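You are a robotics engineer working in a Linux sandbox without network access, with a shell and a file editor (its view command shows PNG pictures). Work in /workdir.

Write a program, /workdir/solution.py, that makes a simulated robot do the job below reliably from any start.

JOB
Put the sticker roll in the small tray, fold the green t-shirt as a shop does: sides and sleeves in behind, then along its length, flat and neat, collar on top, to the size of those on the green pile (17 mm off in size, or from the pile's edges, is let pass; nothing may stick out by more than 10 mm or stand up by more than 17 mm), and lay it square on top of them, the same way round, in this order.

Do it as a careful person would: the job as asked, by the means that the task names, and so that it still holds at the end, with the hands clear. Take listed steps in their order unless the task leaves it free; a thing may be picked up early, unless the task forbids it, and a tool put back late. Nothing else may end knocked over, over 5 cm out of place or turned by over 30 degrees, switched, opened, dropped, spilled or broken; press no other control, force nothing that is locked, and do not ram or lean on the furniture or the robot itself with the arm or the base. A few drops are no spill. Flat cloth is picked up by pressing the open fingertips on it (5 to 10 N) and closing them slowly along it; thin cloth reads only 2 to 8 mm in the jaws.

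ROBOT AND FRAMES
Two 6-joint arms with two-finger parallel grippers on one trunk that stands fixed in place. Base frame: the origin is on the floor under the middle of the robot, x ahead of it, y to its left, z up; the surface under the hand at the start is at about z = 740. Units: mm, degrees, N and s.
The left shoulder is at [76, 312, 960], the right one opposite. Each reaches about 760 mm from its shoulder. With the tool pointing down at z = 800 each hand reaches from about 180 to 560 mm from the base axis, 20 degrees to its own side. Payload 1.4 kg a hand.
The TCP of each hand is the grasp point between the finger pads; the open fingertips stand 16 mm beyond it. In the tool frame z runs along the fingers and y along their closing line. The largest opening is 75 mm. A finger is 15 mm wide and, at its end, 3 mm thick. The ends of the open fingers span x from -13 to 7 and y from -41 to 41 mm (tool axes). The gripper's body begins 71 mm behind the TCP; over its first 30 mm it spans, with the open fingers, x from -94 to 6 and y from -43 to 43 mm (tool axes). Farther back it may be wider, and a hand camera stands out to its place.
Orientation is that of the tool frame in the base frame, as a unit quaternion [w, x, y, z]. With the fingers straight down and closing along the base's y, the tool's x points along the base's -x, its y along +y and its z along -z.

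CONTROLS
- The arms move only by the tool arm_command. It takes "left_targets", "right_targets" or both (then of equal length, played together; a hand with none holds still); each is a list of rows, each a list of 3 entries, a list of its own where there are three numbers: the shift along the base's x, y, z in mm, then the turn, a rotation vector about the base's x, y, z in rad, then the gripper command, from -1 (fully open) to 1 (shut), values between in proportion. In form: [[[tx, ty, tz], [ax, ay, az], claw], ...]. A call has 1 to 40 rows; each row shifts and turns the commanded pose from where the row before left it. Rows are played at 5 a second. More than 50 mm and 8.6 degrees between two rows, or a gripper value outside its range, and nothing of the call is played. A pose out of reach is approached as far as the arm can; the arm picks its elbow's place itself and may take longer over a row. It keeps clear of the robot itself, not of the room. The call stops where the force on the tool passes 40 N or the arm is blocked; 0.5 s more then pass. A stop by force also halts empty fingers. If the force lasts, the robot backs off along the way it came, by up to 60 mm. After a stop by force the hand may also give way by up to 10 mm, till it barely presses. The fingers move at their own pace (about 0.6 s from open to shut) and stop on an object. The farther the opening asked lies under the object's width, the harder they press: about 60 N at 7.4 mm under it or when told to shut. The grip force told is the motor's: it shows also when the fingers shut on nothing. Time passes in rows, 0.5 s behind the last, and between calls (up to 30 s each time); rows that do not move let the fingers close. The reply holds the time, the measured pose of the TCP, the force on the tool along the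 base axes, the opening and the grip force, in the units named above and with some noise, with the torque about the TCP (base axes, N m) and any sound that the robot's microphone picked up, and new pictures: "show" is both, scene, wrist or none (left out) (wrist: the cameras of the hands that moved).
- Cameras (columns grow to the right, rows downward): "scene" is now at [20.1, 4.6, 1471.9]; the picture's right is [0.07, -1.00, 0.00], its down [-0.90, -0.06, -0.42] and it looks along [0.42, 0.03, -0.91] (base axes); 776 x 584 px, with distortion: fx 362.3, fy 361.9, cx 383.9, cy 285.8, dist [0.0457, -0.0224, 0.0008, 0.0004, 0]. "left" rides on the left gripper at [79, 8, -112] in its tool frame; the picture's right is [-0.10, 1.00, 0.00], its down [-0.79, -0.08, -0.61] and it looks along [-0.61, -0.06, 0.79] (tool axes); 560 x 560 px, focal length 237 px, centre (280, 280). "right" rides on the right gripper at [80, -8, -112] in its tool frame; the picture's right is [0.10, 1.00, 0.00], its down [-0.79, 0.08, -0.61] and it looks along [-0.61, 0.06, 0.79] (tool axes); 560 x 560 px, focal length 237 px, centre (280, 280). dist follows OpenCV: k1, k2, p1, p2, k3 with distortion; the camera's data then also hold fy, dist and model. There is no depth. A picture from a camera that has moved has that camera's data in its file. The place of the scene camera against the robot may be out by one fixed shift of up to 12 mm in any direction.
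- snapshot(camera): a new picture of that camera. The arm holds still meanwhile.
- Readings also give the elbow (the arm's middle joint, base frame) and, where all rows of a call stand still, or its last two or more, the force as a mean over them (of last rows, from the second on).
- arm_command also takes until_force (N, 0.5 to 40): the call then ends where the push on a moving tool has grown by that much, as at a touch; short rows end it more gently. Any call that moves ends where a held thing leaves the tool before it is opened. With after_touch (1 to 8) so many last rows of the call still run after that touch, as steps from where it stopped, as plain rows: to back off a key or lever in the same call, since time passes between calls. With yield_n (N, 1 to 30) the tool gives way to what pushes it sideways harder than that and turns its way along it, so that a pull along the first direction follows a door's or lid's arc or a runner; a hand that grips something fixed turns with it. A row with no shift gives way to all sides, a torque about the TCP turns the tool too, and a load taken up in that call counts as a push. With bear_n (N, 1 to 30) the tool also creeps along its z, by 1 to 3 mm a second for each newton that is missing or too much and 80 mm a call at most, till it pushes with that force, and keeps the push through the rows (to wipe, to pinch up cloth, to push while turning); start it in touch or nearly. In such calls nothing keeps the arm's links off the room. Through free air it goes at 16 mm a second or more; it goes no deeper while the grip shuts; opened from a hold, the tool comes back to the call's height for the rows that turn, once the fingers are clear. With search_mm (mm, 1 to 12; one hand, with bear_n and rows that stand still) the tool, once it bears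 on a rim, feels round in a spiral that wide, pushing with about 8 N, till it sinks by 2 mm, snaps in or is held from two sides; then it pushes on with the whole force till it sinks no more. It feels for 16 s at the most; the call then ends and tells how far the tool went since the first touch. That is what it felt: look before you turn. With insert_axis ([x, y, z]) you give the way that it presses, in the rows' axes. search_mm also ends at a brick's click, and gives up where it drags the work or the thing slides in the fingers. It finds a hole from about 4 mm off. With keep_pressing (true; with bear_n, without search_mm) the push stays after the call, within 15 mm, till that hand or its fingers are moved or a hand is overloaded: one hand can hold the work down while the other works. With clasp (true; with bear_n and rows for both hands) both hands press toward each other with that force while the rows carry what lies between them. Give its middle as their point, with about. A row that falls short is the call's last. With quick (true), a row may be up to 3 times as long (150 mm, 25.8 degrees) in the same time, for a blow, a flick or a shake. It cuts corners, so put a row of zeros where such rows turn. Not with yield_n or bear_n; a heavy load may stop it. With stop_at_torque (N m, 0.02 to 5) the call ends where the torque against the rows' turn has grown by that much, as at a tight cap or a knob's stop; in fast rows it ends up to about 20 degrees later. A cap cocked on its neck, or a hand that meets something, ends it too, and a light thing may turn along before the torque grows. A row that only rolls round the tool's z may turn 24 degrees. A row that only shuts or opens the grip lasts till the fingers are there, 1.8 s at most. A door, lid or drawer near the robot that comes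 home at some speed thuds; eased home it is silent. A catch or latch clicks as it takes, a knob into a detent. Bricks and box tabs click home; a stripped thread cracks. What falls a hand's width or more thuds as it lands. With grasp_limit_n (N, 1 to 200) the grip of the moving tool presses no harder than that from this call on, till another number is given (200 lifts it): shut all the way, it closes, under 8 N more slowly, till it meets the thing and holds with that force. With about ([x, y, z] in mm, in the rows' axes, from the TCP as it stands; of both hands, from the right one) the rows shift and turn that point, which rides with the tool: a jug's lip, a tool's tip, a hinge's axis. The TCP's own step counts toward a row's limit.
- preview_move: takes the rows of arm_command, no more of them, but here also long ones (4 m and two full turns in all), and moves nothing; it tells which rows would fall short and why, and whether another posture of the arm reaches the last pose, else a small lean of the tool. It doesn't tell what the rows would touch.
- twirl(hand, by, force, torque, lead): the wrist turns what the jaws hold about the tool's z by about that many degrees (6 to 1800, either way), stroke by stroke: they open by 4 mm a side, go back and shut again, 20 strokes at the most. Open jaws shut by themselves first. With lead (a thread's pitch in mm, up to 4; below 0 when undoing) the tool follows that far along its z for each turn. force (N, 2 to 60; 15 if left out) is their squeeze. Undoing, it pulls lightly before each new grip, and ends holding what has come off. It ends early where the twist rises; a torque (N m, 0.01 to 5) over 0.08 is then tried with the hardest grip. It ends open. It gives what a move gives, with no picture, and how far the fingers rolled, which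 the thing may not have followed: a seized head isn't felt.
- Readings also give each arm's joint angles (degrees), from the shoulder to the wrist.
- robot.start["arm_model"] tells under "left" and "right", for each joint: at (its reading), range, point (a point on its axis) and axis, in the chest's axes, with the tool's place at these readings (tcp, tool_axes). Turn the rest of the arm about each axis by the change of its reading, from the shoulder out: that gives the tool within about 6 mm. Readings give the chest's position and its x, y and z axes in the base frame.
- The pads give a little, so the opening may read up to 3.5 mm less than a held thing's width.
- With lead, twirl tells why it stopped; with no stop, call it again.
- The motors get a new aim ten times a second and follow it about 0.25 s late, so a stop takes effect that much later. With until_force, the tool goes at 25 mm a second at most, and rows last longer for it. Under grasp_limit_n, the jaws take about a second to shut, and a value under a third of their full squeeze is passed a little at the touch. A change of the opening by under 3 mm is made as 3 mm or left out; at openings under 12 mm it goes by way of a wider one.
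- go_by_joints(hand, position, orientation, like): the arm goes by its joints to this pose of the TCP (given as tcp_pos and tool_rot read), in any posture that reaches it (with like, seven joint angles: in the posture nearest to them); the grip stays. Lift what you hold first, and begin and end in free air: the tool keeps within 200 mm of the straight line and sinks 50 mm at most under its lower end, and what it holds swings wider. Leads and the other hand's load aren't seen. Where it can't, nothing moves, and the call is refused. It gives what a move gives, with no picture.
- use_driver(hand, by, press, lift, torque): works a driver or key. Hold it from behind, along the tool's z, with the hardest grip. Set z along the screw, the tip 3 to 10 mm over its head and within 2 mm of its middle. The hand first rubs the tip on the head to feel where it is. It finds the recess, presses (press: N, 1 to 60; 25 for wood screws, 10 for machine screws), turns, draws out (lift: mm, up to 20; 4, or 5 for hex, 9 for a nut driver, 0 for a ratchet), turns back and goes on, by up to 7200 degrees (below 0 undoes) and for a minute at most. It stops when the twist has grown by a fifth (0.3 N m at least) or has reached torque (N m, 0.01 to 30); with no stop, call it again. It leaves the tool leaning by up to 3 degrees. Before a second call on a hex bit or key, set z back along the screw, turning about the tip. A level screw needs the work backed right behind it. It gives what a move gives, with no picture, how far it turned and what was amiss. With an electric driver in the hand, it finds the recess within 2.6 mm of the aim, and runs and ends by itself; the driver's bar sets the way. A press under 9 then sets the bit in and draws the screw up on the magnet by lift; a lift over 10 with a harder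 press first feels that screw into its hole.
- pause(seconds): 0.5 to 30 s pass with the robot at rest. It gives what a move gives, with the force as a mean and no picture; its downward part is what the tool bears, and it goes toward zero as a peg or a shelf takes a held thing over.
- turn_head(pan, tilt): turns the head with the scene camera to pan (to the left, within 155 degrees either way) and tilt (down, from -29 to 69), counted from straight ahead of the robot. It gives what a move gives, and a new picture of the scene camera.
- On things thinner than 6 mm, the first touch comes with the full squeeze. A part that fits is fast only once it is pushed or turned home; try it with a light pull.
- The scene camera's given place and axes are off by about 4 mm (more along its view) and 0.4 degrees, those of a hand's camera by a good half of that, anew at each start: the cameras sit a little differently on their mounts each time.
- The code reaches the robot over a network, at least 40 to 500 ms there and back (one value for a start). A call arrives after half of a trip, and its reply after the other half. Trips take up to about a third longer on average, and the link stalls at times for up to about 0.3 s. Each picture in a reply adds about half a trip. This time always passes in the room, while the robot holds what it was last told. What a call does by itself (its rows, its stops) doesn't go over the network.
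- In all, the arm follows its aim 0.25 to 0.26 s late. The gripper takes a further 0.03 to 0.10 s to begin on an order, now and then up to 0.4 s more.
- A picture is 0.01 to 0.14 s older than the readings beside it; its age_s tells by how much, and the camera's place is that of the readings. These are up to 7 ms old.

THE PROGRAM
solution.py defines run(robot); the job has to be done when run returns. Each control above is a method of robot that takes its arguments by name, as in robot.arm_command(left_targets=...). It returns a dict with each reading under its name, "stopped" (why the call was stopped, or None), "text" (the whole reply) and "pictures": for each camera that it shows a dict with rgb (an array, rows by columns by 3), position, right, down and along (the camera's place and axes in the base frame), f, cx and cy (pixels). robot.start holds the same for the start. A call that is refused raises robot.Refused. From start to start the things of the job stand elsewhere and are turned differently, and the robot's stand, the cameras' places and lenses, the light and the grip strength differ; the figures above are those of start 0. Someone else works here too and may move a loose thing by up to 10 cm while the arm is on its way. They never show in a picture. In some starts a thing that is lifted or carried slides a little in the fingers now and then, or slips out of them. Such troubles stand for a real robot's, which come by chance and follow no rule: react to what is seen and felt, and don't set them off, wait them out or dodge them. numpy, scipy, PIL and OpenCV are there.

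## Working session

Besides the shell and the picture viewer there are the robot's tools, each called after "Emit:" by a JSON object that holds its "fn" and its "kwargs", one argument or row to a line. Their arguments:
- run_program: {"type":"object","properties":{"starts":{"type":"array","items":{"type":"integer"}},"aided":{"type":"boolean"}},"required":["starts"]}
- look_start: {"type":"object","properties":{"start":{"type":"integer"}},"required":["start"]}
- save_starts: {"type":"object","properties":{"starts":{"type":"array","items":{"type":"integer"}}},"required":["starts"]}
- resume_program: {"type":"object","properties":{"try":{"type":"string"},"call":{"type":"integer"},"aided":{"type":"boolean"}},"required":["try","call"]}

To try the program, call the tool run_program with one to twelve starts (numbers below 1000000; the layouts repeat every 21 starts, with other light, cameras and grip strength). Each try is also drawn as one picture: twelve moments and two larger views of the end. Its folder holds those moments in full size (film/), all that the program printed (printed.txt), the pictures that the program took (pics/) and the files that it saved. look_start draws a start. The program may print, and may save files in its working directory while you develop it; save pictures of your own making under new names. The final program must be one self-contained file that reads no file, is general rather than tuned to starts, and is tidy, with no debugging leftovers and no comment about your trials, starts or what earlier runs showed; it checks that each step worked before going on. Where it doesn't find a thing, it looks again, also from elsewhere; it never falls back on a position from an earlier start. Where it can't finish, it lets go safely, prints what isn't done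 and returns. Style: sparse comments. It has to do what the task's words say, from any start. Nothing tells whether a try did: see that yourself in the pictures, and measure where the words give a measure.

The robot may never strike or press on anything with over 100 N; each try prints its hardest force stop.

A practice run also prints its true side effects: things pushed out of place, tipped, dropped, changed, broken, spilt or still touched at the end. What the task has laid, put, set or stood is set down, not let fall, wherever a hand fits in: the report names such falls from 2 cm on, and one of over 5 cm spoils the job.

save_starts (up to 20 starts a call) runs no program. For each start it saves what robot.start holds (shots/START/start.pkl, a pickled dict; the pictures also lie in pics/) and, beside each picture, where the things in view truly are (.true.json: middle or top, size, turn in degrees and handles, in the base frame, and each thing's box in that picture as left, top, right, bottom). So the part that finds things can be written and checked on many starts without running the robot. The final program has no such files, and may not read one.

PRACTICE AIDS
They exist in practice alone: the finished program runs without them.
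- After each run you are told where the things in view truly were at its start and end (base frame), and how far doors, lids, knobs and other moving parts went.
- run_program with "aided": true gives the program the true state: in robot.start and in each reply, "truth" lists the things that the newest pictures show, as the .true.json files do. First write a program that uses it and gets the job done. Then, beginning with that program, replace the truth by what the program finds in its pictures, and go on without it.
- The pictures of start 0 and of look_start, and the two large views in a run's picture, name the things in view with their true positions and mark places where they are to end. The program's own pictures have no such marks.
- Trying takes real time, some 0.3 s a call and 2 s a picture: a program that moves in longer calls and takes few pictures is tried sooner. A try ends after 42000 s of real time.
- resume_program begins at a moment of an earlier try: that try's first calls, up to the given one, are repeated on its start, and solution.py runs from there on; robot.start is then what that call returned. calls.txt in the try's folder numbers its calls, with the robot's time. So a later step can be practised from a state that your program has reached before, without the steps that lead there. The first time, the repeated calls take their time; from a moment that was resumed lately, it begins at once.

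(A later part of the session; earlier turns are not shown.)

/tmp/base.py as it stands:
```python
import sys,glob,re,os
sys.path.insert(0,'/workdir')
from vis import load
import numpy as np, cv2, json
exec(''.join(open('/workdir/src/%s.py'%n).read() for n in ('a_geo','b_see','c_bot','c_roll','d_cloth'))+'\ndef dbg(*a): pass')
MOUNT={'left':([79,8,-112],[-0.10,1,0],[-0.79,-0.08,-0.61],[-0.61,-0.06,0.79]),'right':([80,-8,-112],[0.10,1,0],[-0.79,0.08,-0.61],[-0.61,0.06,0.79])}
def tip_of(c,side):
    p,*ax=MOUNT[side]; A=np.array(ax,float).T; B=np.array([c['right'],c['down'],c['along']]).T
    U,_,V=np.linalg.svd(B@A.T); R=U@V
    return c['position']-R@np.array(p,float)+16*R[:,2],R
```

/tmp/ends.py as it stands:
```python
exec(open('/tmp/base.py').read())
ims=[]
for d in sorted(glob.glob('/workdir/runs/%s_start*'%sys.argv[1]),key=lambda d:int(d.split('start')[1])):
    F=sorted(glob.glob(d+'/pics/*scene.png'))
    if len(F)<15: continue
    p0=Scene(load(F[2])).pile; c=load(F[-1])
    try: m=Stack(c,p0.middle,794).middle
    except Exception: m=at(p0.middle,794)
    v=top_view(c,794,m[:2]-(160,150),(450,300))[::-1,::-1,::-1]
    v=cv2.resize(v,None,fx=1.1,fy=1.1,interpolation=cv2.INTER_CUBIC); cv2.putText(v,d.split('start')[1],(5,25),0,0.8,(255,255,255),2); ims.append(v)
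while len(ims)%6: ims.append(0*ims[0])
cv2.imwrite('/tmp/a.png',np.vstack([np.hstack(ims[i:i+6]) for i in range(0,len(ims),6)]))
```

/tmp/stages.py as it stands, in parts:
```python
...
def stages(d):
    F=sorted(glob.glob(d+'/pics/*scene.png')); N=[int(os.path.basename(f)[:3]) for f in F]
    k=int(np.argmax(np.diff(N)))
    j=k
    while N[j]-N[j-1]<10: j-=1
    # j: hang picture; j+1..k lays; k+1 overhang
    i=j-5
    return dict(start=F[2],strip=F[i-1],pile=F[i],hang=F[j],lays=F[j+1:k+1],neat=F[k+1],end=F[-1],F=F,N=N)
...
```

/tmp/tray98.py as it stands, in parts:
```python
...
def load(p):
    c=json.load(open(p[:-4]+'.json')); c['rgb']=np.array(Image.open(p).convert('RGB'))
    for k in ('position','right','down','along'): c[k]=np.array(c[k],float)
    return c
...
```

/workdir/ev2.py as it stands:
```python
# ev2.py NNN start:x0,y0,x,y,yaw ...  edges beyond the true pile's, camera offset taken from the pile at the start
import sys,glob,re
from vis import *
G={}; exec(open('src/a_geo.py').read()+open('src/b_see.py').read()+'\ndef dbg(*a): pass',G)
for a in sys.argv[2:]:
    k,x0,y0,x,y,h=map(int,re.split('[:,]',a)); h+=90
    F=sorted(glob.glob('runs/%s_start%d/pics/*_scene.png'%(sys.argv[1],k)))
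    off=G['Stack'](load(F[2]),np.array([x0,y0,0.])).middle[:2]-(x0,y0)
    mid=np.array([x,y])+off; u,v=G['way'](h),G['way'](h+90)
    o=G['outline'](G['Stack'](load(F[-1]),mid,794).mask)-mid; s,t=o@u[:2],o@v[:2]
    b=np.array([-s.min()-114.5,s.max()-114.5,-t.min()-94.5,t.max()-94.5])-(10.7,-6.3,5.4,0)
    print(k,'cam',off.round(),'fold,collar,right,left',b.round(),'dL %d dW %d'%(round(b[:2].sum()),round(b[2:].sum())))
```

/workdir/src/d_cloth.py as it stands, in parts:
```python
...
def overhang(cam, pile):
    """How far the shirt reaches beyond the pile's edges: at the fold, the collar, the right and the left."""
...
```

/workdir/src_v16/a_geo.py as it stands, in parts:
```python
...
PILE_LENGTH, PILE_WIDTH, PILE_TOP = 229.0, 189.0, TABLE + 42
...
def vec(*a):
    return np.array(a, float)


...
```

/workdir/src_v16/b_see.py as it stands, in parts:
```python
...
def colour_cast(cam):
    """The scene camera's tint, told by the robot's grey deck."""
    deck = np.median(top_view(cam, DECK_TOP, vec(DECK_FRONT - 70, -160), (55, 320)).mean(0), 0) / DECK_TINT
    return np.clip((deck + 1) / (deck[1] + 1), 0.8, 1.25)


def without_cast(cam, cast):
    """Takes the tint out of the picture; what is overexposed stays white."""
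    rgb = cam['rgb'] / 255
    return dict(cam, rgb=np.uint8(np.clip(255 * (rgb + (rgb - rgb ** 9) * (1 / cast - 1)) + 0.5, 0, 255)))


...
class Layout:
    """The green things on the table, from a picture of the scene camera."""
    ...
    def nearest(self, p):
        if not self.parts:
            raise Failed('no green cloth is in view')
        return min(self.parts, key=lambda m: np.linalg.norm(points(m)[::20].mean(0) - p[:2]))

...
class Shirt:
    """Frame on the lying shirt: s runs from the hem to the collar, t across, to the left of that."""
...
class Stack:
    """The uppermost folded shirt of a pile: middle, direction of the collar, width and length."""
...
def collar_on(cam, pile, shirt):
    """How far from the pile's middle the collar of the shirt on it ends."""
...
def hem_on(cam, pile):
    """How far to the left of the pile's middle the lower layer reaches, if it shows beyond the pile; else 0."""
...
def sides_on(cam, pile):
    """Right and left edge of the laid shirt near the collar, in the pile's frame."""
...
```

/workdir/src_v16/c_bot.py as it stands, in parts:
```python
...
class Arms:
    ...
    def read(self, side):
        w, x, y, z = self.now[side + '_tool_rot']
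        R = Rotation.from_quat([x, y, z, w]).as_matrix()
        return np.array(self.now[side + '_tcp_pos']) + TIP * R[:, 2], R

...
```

```bash
cd /workdir && cmp solution.py /tmp/solution_v16.py && echo v16 && ls runs | tail -3
```

```text
v16
059_start181
060_start181
061_start181
```

Emit:
{"fn": "run_program", "kwargs": {
  "starts": [187,188,189,190,191,192,193,194,195,196,197,198]
}}

```text
start 187: the program ran to its end; ended at 228 s after 183 calls; force stops 0; side effects: none; picture: runs/062_start187/film.png
truly, at the start (base frame, mm): sticker roll middle [358.0, 361.0, 754.0], turned -148.0 degrees; prize dish top [657.0, -239.0, 744.0], turned -175.0 degrees; green t-shirt middle [427.0, 90.0, 742.0], its own corners (two of the hem, then the upper outer ends) [[555.0, 345.0, 742.0], [226.0, 293.0, 742.0], [196.0, -63.0, 743.0], [694.0, 17.0, 743.0]], the middle of its top edge [459.0, -110.0, 742.0], 100% lying open; folded green t-shirt middle [462.0, -289.0, 771.0], turned -82.0 degrees; folded green t-shirt middle [461.0, -284.0, 750.0], turned -84.0 degrees; small tray middle [657.0, -239.0, 751.0], turned -175.0 degrees
truly, at the end (base frame, mm): sticker roll middle [663.0, -238.0, 758.0], turned 124.0 degrees; prize dish top [657.0, -239.0, 744.0], turned -175.0 degrees; green t-shirt middle [446.0, -240.0, 794.0], its own corners (two of the hem, then the upper outer ends) [[519.0, -171.0, 786.0], [559.0, -259.0, 792.0], [473.0, -169.0, 796.0], [494.0, -296.0, 801.0]], the middle of its top edge [558.0, -219.0, 784.0], 27% lying open; folded green t-shirt middle [451.0, -239.0, 771.0], turned -79.0 degrees; folded green t-shirt middle [453.0, -236.0, 750.0], turned -80.0 degrees
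Stopped: the shirt's print does not show on the pile. Not done: folding the shirt onto the pile, smoothing it, leaving the pile in its place, the last check.

start 188: the program ran to its end; ended at 368 s after 270 calls; force stops 0; side effects: none; picture: runs/062_start188/film.png
truly, at the start (base frame, mm): sticker roll middle [454.0, 275.0, 754.0], turned 110.0 degrees; prize dish top [615.0, -391.0, 744.0], turned -180.0 degrees; green t-shirt middle [422.0, -35.0, 742.0], its own corners (two of the hem, then the upper outer ends) [[576.0, 206.0, 742.0], [244.0, 188.0, 742.0], [177.0, -163.0, 743.0], [681.0, -135.0, 743.0]], the middle of its top edge [433.0, -237.0, 742.0], 100% lying open; folded green t-shirt middle [411.0, -398.0, 771.0], turned -85.0 degrees; folded green t-shirt middle [411.0, -391.0, 750.0], turned -88.0 degrees; small tray middle [615.0, -391.0, 751.0], turned -180.0 degrees
truly, at the end (base frame, mm): sticker roll middle [618.0, -395.0, 758.0], turned 24.0 degrees; prize dish top [615.0, -391.0, 744.0], turned -180.0 degrees; green t-shirt middle [400.0, -398.0, 793.0], its own corners (two of the hem, then the upper outer ends) [[497.0, -351.0, 786.0], [485.0, -407.0, 789.0], [451.0, -330.0, 792.0], [439.0, -463.0, 796.0]], the middle of its top edge [505.0, -384.0, 784.0], 25% lying open; folded green t-shirt middle [411.0, -399.0, 771.0], turned -85.0 degrees; folded green t-shirt middle [413.0, -391.0, 750.0], turned -87.0 degrees; small tray middle [615.0, -391.0, 751.0], turned -180.0 degrees
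Done.

start 189: the program ran to its end; ended at 412 s after 270 calls; force stops 0; side effects: none; picture: runs/062_start189/film.png
truly, at the start (base frame, mm): sticker roll middle [529.0, 326.0, 754.0], turned 89.0 degrees; prize dish top [611.0, -279.0, 744.0], turned 167.0 degrees; green t-shirt middle [449.0, 52.0, 742.0], its own corners (two of the hem, then the upper outer ends) [[615.0, 283.0, 742.0], [282.0, 283.0, 742.0], [196.0, -63.0, 743.0], [701.0, -63.0, 743.0]], the middle of its top edge [448.0, -151.0, 742.0], 100% lying open; folded green t-shirt middle [395.0, -293.0, 771.0], turned -88.0 degrees; folded green t-shirt middle [396.0, -287.0, 750.0], turned -91.0 degrees; small tray middle [611.0, -279.0, 751.0], turned 167.0 degrees
truly, at the end (base frame, mm): sticker roll middle [619.0, -274.0, 758.0], turned 12.0 degrees; prize dish top [611.0, -279.0, 744.0], turned 167.0 degrees; green t-shirt middle [378.0, -288.0, 792.0], its own corners (two of the hem, then the upper outer ends) [[470.0, -243.0, 787.0], [463.0, -314.0, 788.0], [428.0, -217.0, 792.0], [429.0, -336.0, 798.0]], the middle of its top edge [492.0, -282.0, 783.0], 28% lying open; folded green t-shirt middle [391.0, -288.0, 771.0], turned -88.0 degrees; folded green t-shirt middle [395.0, -283.0, 750.0], turned -89.0 degrees
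Done.

start 190: the program ran to its end; ended at 349 s after 273 calls; force stops 0; side effects: none; picture: runs/062_start190/film.png
truly, at the start (base frame, mm): sticker roll middle [339.0, 261.0, 754.0], turned 170.0 degrees; prize dish top [627.0, -376.0, 744.0], turned -180.0 degrees; green t-shirt middle [427.0, -12.0, 742.0], its own corners (two of the hem, then the upper outer ends) [[577.0, 231.0, 742.0], [245.0, 208.0, 742.0], [184.0, -144.0, 743.0], [687.0, -109.0, 743.0]], the middle of its top edge [442.0, -214.0, 742.0], 100% lying open; folded green t-shirt middle [424.0, -375.0, 771.0], turned -83.0 degrees; folded green t-shirt middle [424.0, -367.0, 750.0], turned -86.0 degrees
truly, at the end (base frame, mm): sticker roll middle [625.0, -374.0, 758.0], turned 89.0 degrees; prize dish top [627.0, -376.0, 744.0], turned -180.0 degrees; green t-shirt middle [402.0, -364.0, 793.0], its own corners (two of the hem, then the upper outer ends) [[480.0, -310.0, 791.0], [481.0, -386.0, 789.0], [455.0, -310.0, 794.0], [464.0, -408.0, 796.0]], the middle of its top edge [516.0, -360.0, 783.0], 28% lying open; folded green t-shirt middle [418.0, -365.0, 771.0], turned -88.0 degrees; folded green t-shirt middle [423.0, -365.0, 750.0], turned -88.0 degrees
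Done.

start 191: the program ran to its end; ended at 443 s after 264 calls; force stops 0; side effects: none; picture: runs/062_start191/film.png
truly, at the start (base frame, mm): sticker roll middle [323.0, 312.0, 754.0], turned 46.0 degrees; prize dish top [631.0, -318.0, 744.0], turned -167.0 degrees; green t-shirt middle [405.0, 5.0, 742.0], its own corners (two of the hem, then the upper outer ends) [[526.0, 264.0, 742.0], [198.0, 202.0, 742.0], [179.0, -155.0, 743.0], [675.0, -60.0, 743.0]], the middle of its top edge [443.0, -194.0, 742.0], 100% lying open; folded green t-shirt middle [423.0, -343.0, 771.0], turned -85.0 degrees; folded green t-shirt middle [421.0, -342.0, 750.0], turned -88.0 degrees; small tray middle [631.0, -318.0, 751.0], turned -167.0 degrees
truly, at the end (base frame, mm): sticker roll middle [634.0, -321.0, 758.0], turned -43.0 degrees; prize dish top [631.0, -318.0, 744.0], turned -167.0 degrees; green t-shirt middle [405.0, -342.0, 792.0], its own corners (two of the hem, then the upper outer ends) [[482.0, -298.0, 785.0], [502.0, -370.0, 785.0], [453.0, -284.0, 798.0], [474.0, -374.0, 796.0]], the middle of its top edge [514.0, -313.0, 783.0], 28% lying open; folded green t-shirt middle [420.0, -338.0, 771.0], turned -81.0 degrees; folded green t-shirt middle [425.0, -335.0, 750.0], turned -82.0 degrees
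Done.

start 192: the program ran to its end; ended at 279 s after 238 calls; force stops 0; side effects: none; picture: runs/062_start192/film.png
truly, at the start (base frame, mm): sticker roll middle [402.0, 421.0, 754.0], turned 55.0 degrees; prize dish top [621.0, -303.0, 744.0], turned 170.0 degrees; green t-shirt middle [415.0, 85.0, 742.0], its own corners (two of the hem, then the upper outer ends) [[553.0, 335.0, 742.0], [222.0, 295.0, 742.0], [178.0, -59.0, 743.0], [679.0, 1.0, 743.0]], the middle of its top edge [439.0, -116.0, 742.0], 100% lying open; folded green t-shirt middle [406.0, -259.0, 771.0], turned -86.0 degrees; folded green t-shirt middle [405.0, -256.0, 750.0], turned -89.0 degrees; small tray middle [621.0, -303.0, 751.0], turned 170.0 degrees
truly, at the end (base frame, mm): sticker roll middle [625.0, -307.0, 758.0], turned -39.0 degrees; prize dish top [621.0, -303.0, 744.0], turned 170.0 degrees; green t-shirt middle [387.0, -255.0, 794.0], its own corners (two of the hem, then the upper outer ends) [[454.0, -207.0, 797.0], [471.0, -288.0, 791.0], [433.0, -206.0, 802.0], [436.0, -299.0, 800.0]], the middle of its top edge [497.0, -240.0, 783.0], 27% lying open; folded green t-shirt middle [402.0, -257.0, 771.0], turned -87.0 degrees; folded green t-shirt middle [402.0, -255.0, 750.0], turned -90.0 degrees
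Not done in full: the shirt lies on the pile, but seems 17 mm off its size or edges.

start 193: the program ran to its end; ended at 389 s after 297 calls; force stops 0; side effects: none; picture: runs/062_start193/film.png
truly, at the start (base frame, mm): sticker roll middle [425.0, 365.0, 754.0], turned 29.0 degrees; prize dish top [601.0, -327.0, 744.0], turned 173.0 degrees; green t-shirt middle [439.0, 47.0, 742.0], its own corners (two of the hem, then the upper outer ends) [[610.0, 276.0, 742.0], [277.0, 282.0, 742.0], [185.0, -63.0, 743.0], [690.0, -72.0, 743.0]], the middle of its top edge [436.0, -156.0, 742.0], 100% lying open; folded green t-shirt middle [385.0, -316.0, 771.0], turned -77.0 degrees; folded green t-shirt middle [384.0, -309.0, 750.0], turned -80.0 degrees; small tray middle [601.0, -327.0, 751.0], turned 173.0 degrees
truly, at the end (base frame, mm): sticker roll middle [605.0, -327.0, 758.0], turned -62.0 degrees; prize dish top [601.0, -327.0, 744.0], turned 173.0 degrees; green t-shirt middle [376.0, -312.0, 793.0], its own corners (two of the hem, then the upper outer ends) [[462.0, -236.0, 787.0], [481.0, -324.0, 786.0], [416.0, -238.0, 791.0], [421.0, -369.0, 796.0]], the middle of its top edge [485.0, -289.0, 783.0], 26% lying open; folded green t-shirt middle [380.0, -315.0, 771.0], turned -77.0 degrees; folded green t-shirt middle [382.0, -307.0, 750.0], turned -81.0 degrees
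Done.

start 194: the program ran to its end; ended at 378 s after 272 calls; force stops 0; side effects: none; picture: runs/062_start194/film.png
truly, at the start (base frame, mm): sticker roll middle [315.0, 269.0, 754.0], turned -128.0 degrees; prize dish top [649.0, -321.0, 744.0], turned -179.0 degrees; green t-shirt middle [435.0, 8.0, 742.0], its own corners (two of the hem, then the upper outer ends) [[566.0, 261.0, 742.0], [237.0, 214.0, 742.0], [201.0, -141.0, 743.0], [701.0, -70.0, 743.0]], the middle of its top edge [463.0, -193.0, 742.0], 100% lying open; folded green t-shirt middle [443.0, -347.0, 771.0], turned -85.0 degrees; folded green t-shirt middle [441.0, -345.0, 750.0], turned -88.0 degrees; small tray middle [649.0, -321.0, 751.0], turned -179.0 degrees
truly, at the end (base frame, mm): sticker roll middle [654.0, -320.0, 758.0], turned 159.0 degrees; prize dish top [649.0, -321.0, 744.0], turned -179.0 degrees; green t-shirt middle [418.0, -347.0, 793.0], its own corners (two of the hem, then the upper outer ends) [[510.0, -299.0, 786.0], [491.0, -375.0, 791.0], [475.0, -290.0, 795.0], [470.0, -398.0, 797.0]], the middle of its top edge [532.0, -330.0, 783.0], 27% lying open; folded green t-shirt middle [430.0, -345.0, 771.0], turned -86.0 degrees; folded green t-shirt middle [432.0, -343.0, 750.0], turned -88.0 degrees
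Done.

start 195: the program ran to its end; ended at 357 s after 272 calls; force stops 0; side effects: none; picture: runs/062_start195/film.png
truly, at the start (base frame, mm): sticker roll middle [437.0, 368.0, 754.0], turned -34.0 degrees; prize dish top [658.0, -340.0, 744.0], turned -178.0 degrees; green t-shirt middle [444.0, 16.0, 742.0], its own corners (two of the hem, then the upper outer ends) [[584.0, 264.0, 742.0], [253.0, 228.0, 742.0], [206.0, -126.0, 743.0], [707.0, -71.0, 743.0]], the middle of its top edge [466.0, -186.0, 742.0], 100% lying open; folded green t-shirt middle [451.0, -349.0, 771.0], turned -84.0 degrees; folded green t-shirt middle [451.0, -344.0, 750.0], turned -86.0 degrees
truly, at the end (base frame, mm): sticker roll middle [662.0, -338.0, 758.0], turned -128.0 degrees; prize dish top [658.0, -340.0, 744.0], turned -178.0 degrees; green t-shirt middle [435.0, -340.0, 793.0], its own corners (two of the hem, then the upper outer ends) [[529.0, -298.0, 785.0], [512.0, -353.0, 794.0], [486.0, -282.0, 791.0], [495.0, -376.0, 800.0]], the middle of its top edge [537.0, -303.0, 783.0], 28% lying open; folded green t-shirt middle [447.0, -336.0, 771.0], turned -81.0 degrees; folded green t-shirt middle [451.0, -335.0, 750.0], turned -82.0 degrees
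Done.

start 196: the program ran to its end; ended at 337 s after 250 calls; force stops 0; side effects: none; picture: runs/062_start196/film.png
truly, at the start (base frame, mm): sticker roll middle [441.0, 458.0, 754.0], turned 69.0 degrees; prize dish top [636.0, -193.0, 744.0], turned -175.0 degrees; green t-shirt middle [416.0, 119.0, 742.0], its own corners (two of the hem, then the upper outer ends) [[547.0, 372.0, 742.0], [217.0, 324.0, 742.0], [183.0, -31.0, 743.0], [682.0, 42.0, 743.0]], the middle of its top edge [445.0, -82.0, 742.0], 100% lying open; folded green t-shirt middle [423.0, -240.0, 771.0], turned -70.0 degrees; folded green t-shirt middle [421.0, -232.0, 750.0], turned -72.0 degrees; small tray middle [636.0, -193.0, 751.0], turned -175.0 degrees
truly, at the end (base frame, mm): sticker roll middle [634.0, -191.0, 758.0], turned -15.0 degrees; prize dish top [636.0, -193.0, 744.0], turned -175.0 degrees; green t-shirt middle [412.0, -235.0, 792.0], its own corners (two of the hem, then the upper outer ends) [[472.0, -158.0, 787.0], [526.0, -247.0, 785.0], [433.0, -158.0, 794.0], [483.0, -247.0, 792.0]], the middle of its top edge [523.0, -210.0, 783.0], 28% lying open; folded green t-shirt middle [417.0, -235.0, 771.0], turned -69.0 degrees; folded green t-shirt middle [419.0, -229.0, 750.0], turned -73.0 degrees
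Done.

start 197: the program ran to its end; ended at 388 s after 260 calls; force stops 0; side effects: none; picture: runs/062_start197/film.png
truly, at the start (base frame, mm): sticker roll middle [394.0, 364.0, 754.0], turned -121.0 degrees; prize dish top [657.0, -303.0, 744.0], turned -180.0 degrees; green t-shirt middle [455.0, 59.0, 742.0], its own corners (two of the hem, then the upper outer ends) [[603.0, 303.0, 742.0], [271.0, 277.0, 742.0], [212.0, -75.0, 743.0], [715.0, -36.0, 743.0]], the middle of its top edge [470.0, -143.0, 742.0], 100% lying open; folded green t-shirt middle [450.0, -291.0, 771.0], turned -91.0 degrees; folded green t-shirt middle [448.0, -290.0, 750.0], turned -94.0 degrees
truly, at the end (base frame, mm): sticker roll middle [666.0, -301.0, 758.0], turned 146.0 degrees; prize dish top [657.0, -303.0, 744.0], turned -180.0 degrees; green t-shirt middle [430.0, -284.0, 793.0], its own corners (two of the hem, then the upper outer ends) [[532.0, -245.0, 793.0], [525.0, -321.0, 790.0], [473.0, -217.0, 793.0], [469.0, -340.0, 795.0]], the middle of its top edge [541.0, -283.0, 785.0], 27% lying open; folded green t-shirt middle [448.0, -290.0, 771.0], turned -92.0 degrees; folded green t-shirt middle [448.0, -287.0, 750.0], turned -93.0 degrees
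Done.

start 198: the program ran to its end; ended at 398 s after 274 calls; force stops 0; side effects: none; picture: runs/062_start198/film.png
truly, at the start (base frame, mm): sticker roll middle [525.0, 240.0, 754.0], turned -62.0 degrees; prize dish top [646.0, -423.0, 744.0], turned -176.0 degrees; green t-shirt middle [422.0, -74.0, 742.0], its own corners (two of the hem, then the upper outer ends) [[554.0, 179.0, 742.0], [224.0, 132.0, 742.0], [188.0, -223.0, 743.0], [688.0, -152.0, 743.0]], the middle of its top edge [450.0, -275.0, 742.0], 100% lying open; folded green t-shirt middle [437.0, -443.0, 771.0], turned -81.0 degrees; folded green t-shirt middle [437.0, -437.0, 750.0], turned -84.0 degrees; small tray middle [646.0, -423.0, 751.0], turned -176.0 degrees
truly, at the end (base frame, mm): sticker roll middle [656.0, -427.0, 758.0], turned -148.0 degrees; prize dish top [646.0, -423.0, 744.0], turned -176.0 degrees; green t-shirt middle [424.0, -438.0, 793.0], its own corners (two of the hem, then the upper outer ends) [[508.0, -370.0, 786.0], [511.0, -440.0, 789.0], [477.0, -371.0, 793.0], [473.0, -489.0, 795.0]], the middle of its top edge [537.0, -420.0, 783.0], 27% lying open; folded green t-shirt middle [436.0, -440.0, 771.0], turned -82.0 degrees; folded green t-shirt middle [438.0, -436.0, 750.0], turned -82.0 degrees
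Done.
```

```bash
cd /workdir; python3 /tmp/ends.py 062; python3 /tmp/wstat.py 062 2>/dev/null; for a in 187:462,-289,451,-239,-79 188:411,-398,411,-399,-85 189:395,-293,391,-288,-88 190:424,-375,418,-365,-88 191:423,-343,420,-338,-81 192:406,-259,402,-257,-87 193:385,-316,380,-315,-77 194:443,-347,430,-345,-86 195:451,-349,447,-336,-81 196:423,-240,417,-235,-69 197:450,-291,448,-290,-92 198:437,-443,436,-440,-82; do python3 ev2.py 062 $a 2>&1 | tail -1; done; ls runs/062_start187/pics/*scene.png | tail -4
```

```text
/workdir/runs/062_start187 Failed('the lettering on the pile does not show')
062_188 one ([261, 260, 260], 93, 9) strip [170, 161, 157, 156, 167] spot 82/77 lay [181, 181] end [156, 163, 169, 173] b [-7, -1, -4, -10] dL -7 dW -14
062_189 one ([253, 251, 252], 89, 10) strip [174, 166, 165, 165, 168] spot 78/88 lay [183, 185] end [161, 169, 174, 177] b [-1, -4, -8, 1] dL -5 dW -7
062_190 one ([263, 258, 256], 90, 8) strip [188, 181, 178, 176, 182] spot 86/91 lay [193] end [170, 166, 183, 193] b [6, -6, -3, 7] dL 0 dW 4
062_191 one ([264, 259, 257], 94, 9) strip [173, 170, 168, 172, 183] spot 89/88 lay [202] end [169, 174, 187, 193] b [8, -6, 0, 6] dL 1 dW 6
062_192 one ([254, 254, 255], 92, 9) strip [179, 174, 174, 174, 183] spot 88/89 lay [194] end [168, 172, 181, 187] b [-10, -8, -4, 10] dL -17 dW 5
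062_193 one ([258, 252, 254], 90, 9) strip [173, 167, 163, 163, 166] spot 80/83 lay [169, 205, 176, 203] end [158, 160, 191, 196] b [-8, 6, -2, 17] dL -2 dW 15
062_194 one ([264, 261, 262], 98, 11) strip [176, 171, 168, 169, 176] spot 87/84 lay [190, 193] end [161, 167, 180, 182] b [-2, 0, -4, 1] dL -1 dW -3
062_195 one ([253, 254, 255], 92, 10) strip [178, 178, 179, 175, 181] spot 87/89 lay [176, 182] end [172, 174, 179, 184] b [-2, -6, -8, 9] dL -8 dW 1
062_196 one ([260, 253, 251], 89, 9) strip [171, 170, 167, 169, 176] spot 80/91 lay [189, 195] end [167, 170, 179, 190] b [-8, 5, -6, 8] dL -3 dW 2
062_197 one ([255, 252, 255], 90, 9) strip [171, 172, 170, 169, 170] spot 81/88 lay [178] end [164, 163, 172, 175] b [7, -3, -9, -1] dL 3 dW -10
062_198 one ([259, 254, 255], 93, 9) strip [168, 167, 164, 165, 172] spot 83/83 lay [189, 191] end [158, 161, 174, 183] b [1, -3, -8, 3] dL -1 dW -5
Failed: the print on a shirt does not show
188 cam [ 4. -5.] fold,collar,right,left [ -9.   4.  -5. -10.] dL -5 dW -15
189 cam [12.  2.] fold,collar,right,left [-6. -2. -7.  0.] dL -8 dW -7
190 cam [-7.  1.] fold,collar,right,left [ 1. -1.  2.  3.] dL 0 dW 5
191 cam [-4. -7.] fold,collar,right,left [ 1. -4.  4.  4.] dL -3 dW 8
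192 cam [8. 1.] fold,collar,right,left [-15.  -2.  -4.   9.] dL -17 dW 6
193 cam [10.  3.] fold,collar,right,left [-14.   9.  -0.   7.] dL -4 dW 7
194 cam [-5.  3.] fold,collar,right,left [-8.  5. -1. -3.] dL -3 dW -4
195 cam [ 9. -2.] fold,collar,right,left [-5. -1. -2.  4.] dL -5 dW 2
196 cam [-12.   2.] fold,collar,right,left [-12.   9.   1.   1.] dL -2 dW 2
197 cam [9. 1.] fold,collar,right,left [ 1.  4. -9. -2.] dL 4 dW -11
198 cam [-1. -7.] fold,collar,right,left [-3.  5. -6. -2.] dL 2 dW -8
runs/062_start187/pics/154_scene.png
runs/062_start187/pics/183_scene.png
runs/062_start187/pics/187_scene.png
runs/062_start187/pics/193_scene.png
```

View /tmp/a.png

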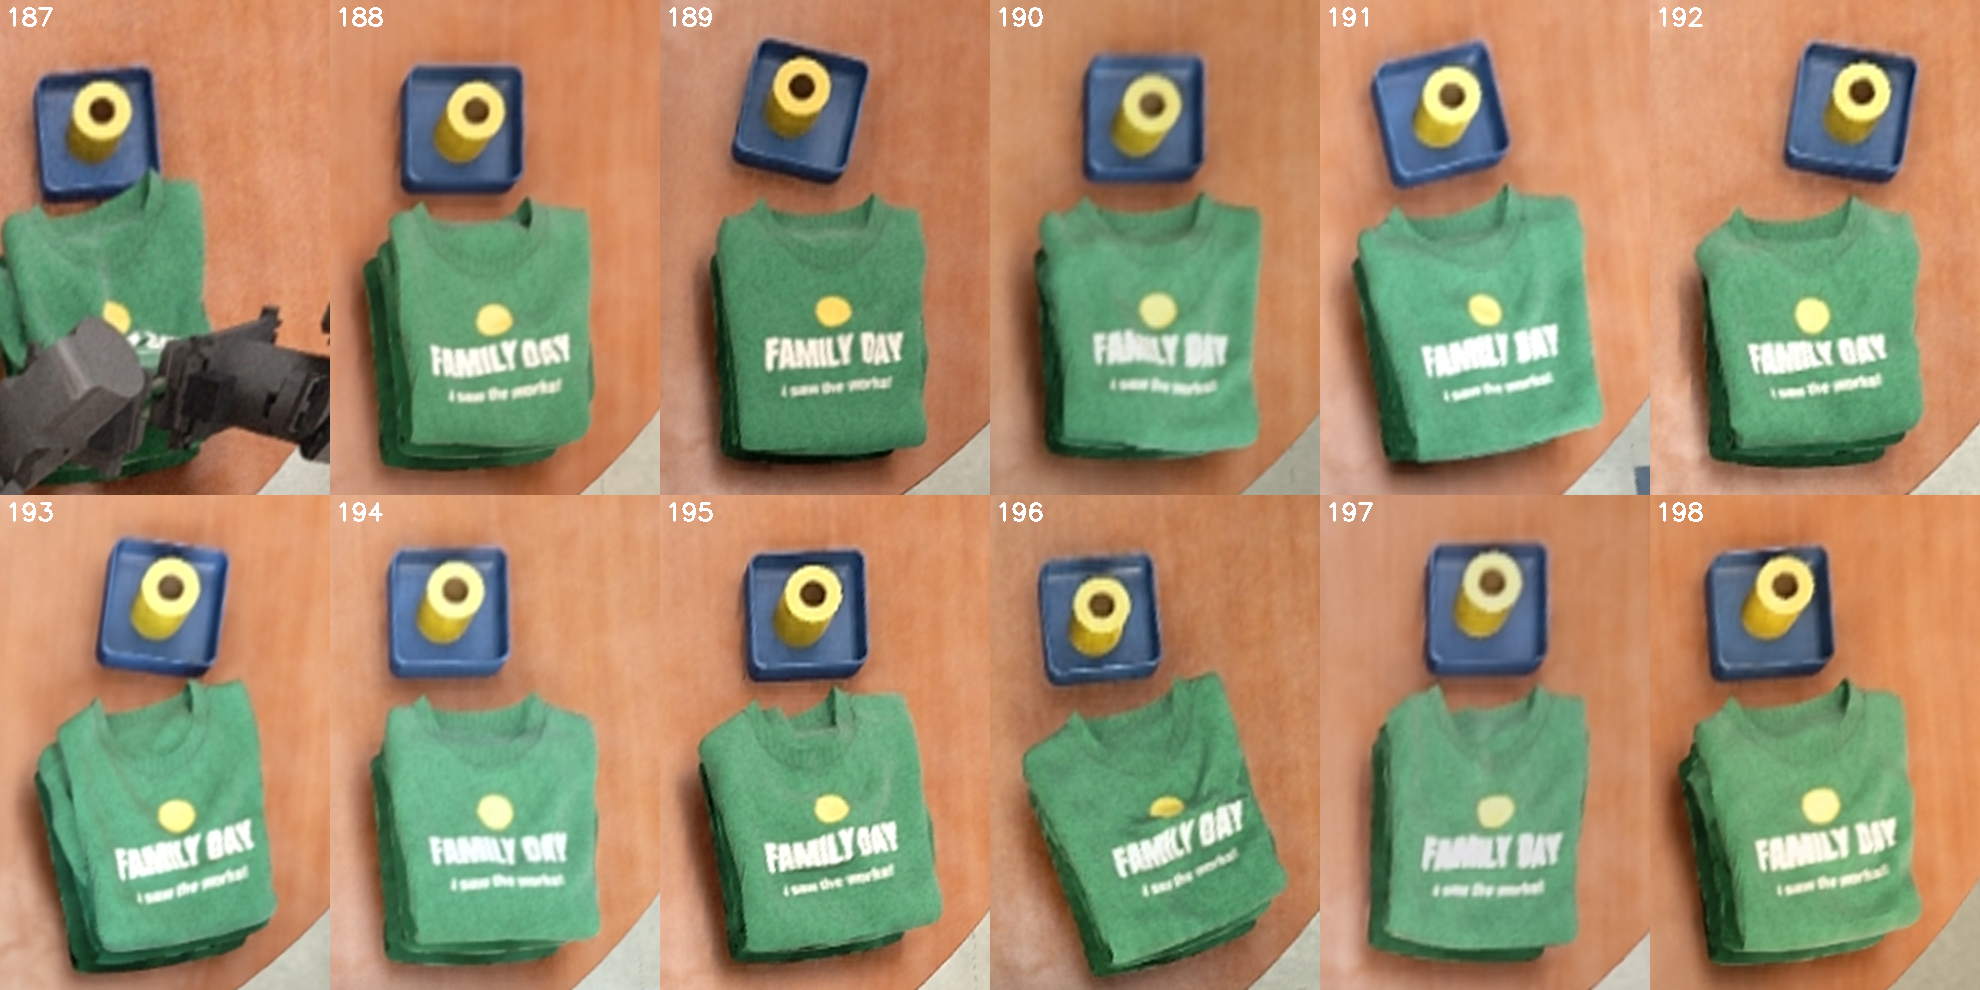

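```bash
cd /workdir && python3 /tmp/stages.py 062:192 062:193 062:196 062:188 062:198 057:166 2>/dev/null; cat > /tmp/ahead.py <<'E'
__name__='x'
exec(open('/tmp/stages.py').read())
for r in ('062','057','058'):
  for d in sorted(glob.glob('/workdir/runs/%s_start*'%r)):
    try:
        S=stages(d); cast=colour_cast(load(S['pile'])); ld=lambda f: without_cast(load(f),cast)
        pile=Stack(ld(S['pile']),vec(410,-270,0))
        L=Layout(ld(S['F'][2])); shirt=Shirt(L,L.nearest(vec(450,50)))
        out=[]
        for f in S['lays']:
            c=ld(f); right,left=sides_on(c,pile)
            out.append((round(collar_on(c,pile,shirt)-PILE_LENGTH/2-1),int(right),int(left),int(hem_on(c,pile))))
        print(d[-12:],out,overhang(ld(S['neat']),pile).round(),flush=True)
    except Exception as e: print(d,repr(e))
E
python3 /tmp/ahead.py 2>/dev/null; cat /tmp/base.py
```

```text
192 [179, 174, 174, 174, 183] 434 pile [ 414. -258.  778.] 5 strip 8 [array([-93., 101.])]
193 [173, 167, 163, 163, 166] 445 pile [ 395. -313.  778.] 13 strip 9 [array([-113.,   56.]), array([-92., 113.]), array([-102.,   74.]), array([-95., 109.])]
196 [171, 170, 167, 169, 176] 431 pile [ 411. -238.  778.] 21 strip 10 [array([-98.,  91.]), array([-97.,  98.])]
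188 [170, 161, 157, 156, 167] 436 pile [ 402. -267.  778.] 7 strip 8 [array([-99.,  82.]), array([-93.,  88.])]
198 [168, 167, 164, 165, 172] 437 pile [ 409. -277.  778.] 11 strip 8 [array([-101.,   89.]), array([-97.,  94.])]
166 [165, 165, 163, 166, 176] 439 pile [ 450. -235.  778.] 11 strip 9 [array([-80., 109.]), array([-91., 101.])]
/workdir/runs/062_start187 Failed('the lettering on the pile does not show')
062_start188 [(5, -99, 82, 0), (8, -93, 88, 0)] [ -7.  -1.  -4. -10.]
062_start189 [(-2, -80, 103, 0), (5, -91, 94, 0)] [-1. -4. -8.  1.]
062_start190 [(6, -97, 96, 0)] [ 6. -6. -3.  7.]
062_start191 [(9, -103, 99, 0)] [ 8. -6. -0.  6.]
062_start192 [(-3, -93, 102, 0)] [-10.  -7.  -4.  10.]
062_start193 [(-7, -113, 56, 0), (4, -92, 113, 113), (7, -102, 74, 0), (5, -95, 108, 108)] [-8.  5. -2. 17.]
062_start194 [(-1, -89, 103, 0), (8, -96, 97, 0)] [-2. -1. -5.  1.]
062_start195 [(4, -80, 96, 0), (6, -89, 93, 0)] [-2. -6. -8.  9.]
062_start196 [(-11, -98, 91, 0), (5, -97, 97, 0)] [-9.  5. -6.  8.]
062_start197 [(-1, -87, 90, 0)] [ 6. -2. -9. -1.]
062_start198 [(-6, -100, 89, 0), (5, -97, 95, 0)] [ 1. -3. -8.  3.]
057_start163 [(5, -105, 85, 0)] [ 5. -3.  2.  2.]
057_start164 [(-2, -99, 93, 0)] [ 2. -0.  3. -6.]
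057_start165 [(-4, -104, 93, 0)] [ 9. -6.  1.  1.]
057_start166 [(3, -80, 109, 104), (4, -91, 102, 0)] [ -1.   3. -14.  18.]
057_start167 [(-5, -96, 93, 0), (8, -94, 91, 0)] [ 1. -1. -0. -2.]
057_start168 [(-7, -96, 102, 0), (6, -104, 97, 0)] [-8. -3. -1.  2.]
057_start169 [(1, -91, 110, 108), (6, -102, 103, 0)] [ 9. -2.  2. 12.]
057_start170 [(0, -94, 97, 0)] [ 1. -5. -7.  1.]
057_start171 [(2, -87, 103, 0), (6, -98, 94, 0)] [ 8. -6. -3.  6.]
057_start172 [(-5, -103, 89, 0), (7, -101, 95, 0)] [-0. -4. -5.  9.]
057_start173 [(7, -100, 97, 0)] [ 1. -0. -8.  3.]
057_start174 [(2, -109, 89, 0)] [ 4. -2.  2. -9.]
058_start175 [(5, -97, 76, 0), (6, -89, 88, 0)] [ 2. -4. -7.  5.]
058_start176 [(-9, -90, 93, 0), (10, -90, 88, 0)] [ 3. -2.  2. -6.]
058_start177 [(-4, -93, 87, 0)] [ 4. -2. -6.  2.]
058_start178 [(4, -94, 121, 109), (5, -107, 111, 102)] [11. -6.  5. 12.]
058_start179 [(7, -93, 115, 106), (5, -103, 111, 102)] [11. -6.  3.  6.]
058_start180 [(0, -100, 93, 0)] [-2. -0. -3.  0.]
058_start181 [(4, -103, 119, 114), (9, -107, 114, 111)] [  6. -10.   4.  17.]
058_start182 [(1, -93, 83, 0)] [-7.  2. -3. -1.]
058_start183 [(-2, -86, 106, 99), (8, -96, 100, 0)] [-6. -6. -1.  2.]
058_start184 [(9, -99, 85, 0)] [ 1. -1. -3.  6.]
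058_start185 [(10, -100, 78, 0), (6, -96, 91, 0)] [ 4. -3. -2. -5.]
058_start186 [(3, -90, 104, 0), (5, -98, 105, 0)] [ 7. -3. -1.  9.]
import sys,glob,re,os
sys.path.insert(0,'/workdir')
from vis import load
import numpy as np, cv2, json
exec(''.join(open('/workdir/src/%s.py'%n).read() for n in ('a_geo','b_see','c_bot','c_roll','d_cloth'))+'\ndef dbg(*a): pass')
MOUNT={'left':([79,8,-112],[-0.10,1,0],[-0.79,-0.08,-0.61],[-0.61,-0.06,0.79]),'right':([80,-8,-112],[0.10,1,0],[-0.79,0.08,-0.61],[-0.61,0.06,0.79])}
def tip_of(c,side):
    p,*ax=MOUNT[side]; A=np.array(ax,float).T; B=np.array([c['right'],c['down'],c['along']]).T
    U,_,V=np.linalg.svd(B@A.T); R=U@V
    return c['position']-R@np.array(p,float)+16*R[:,2],R
```

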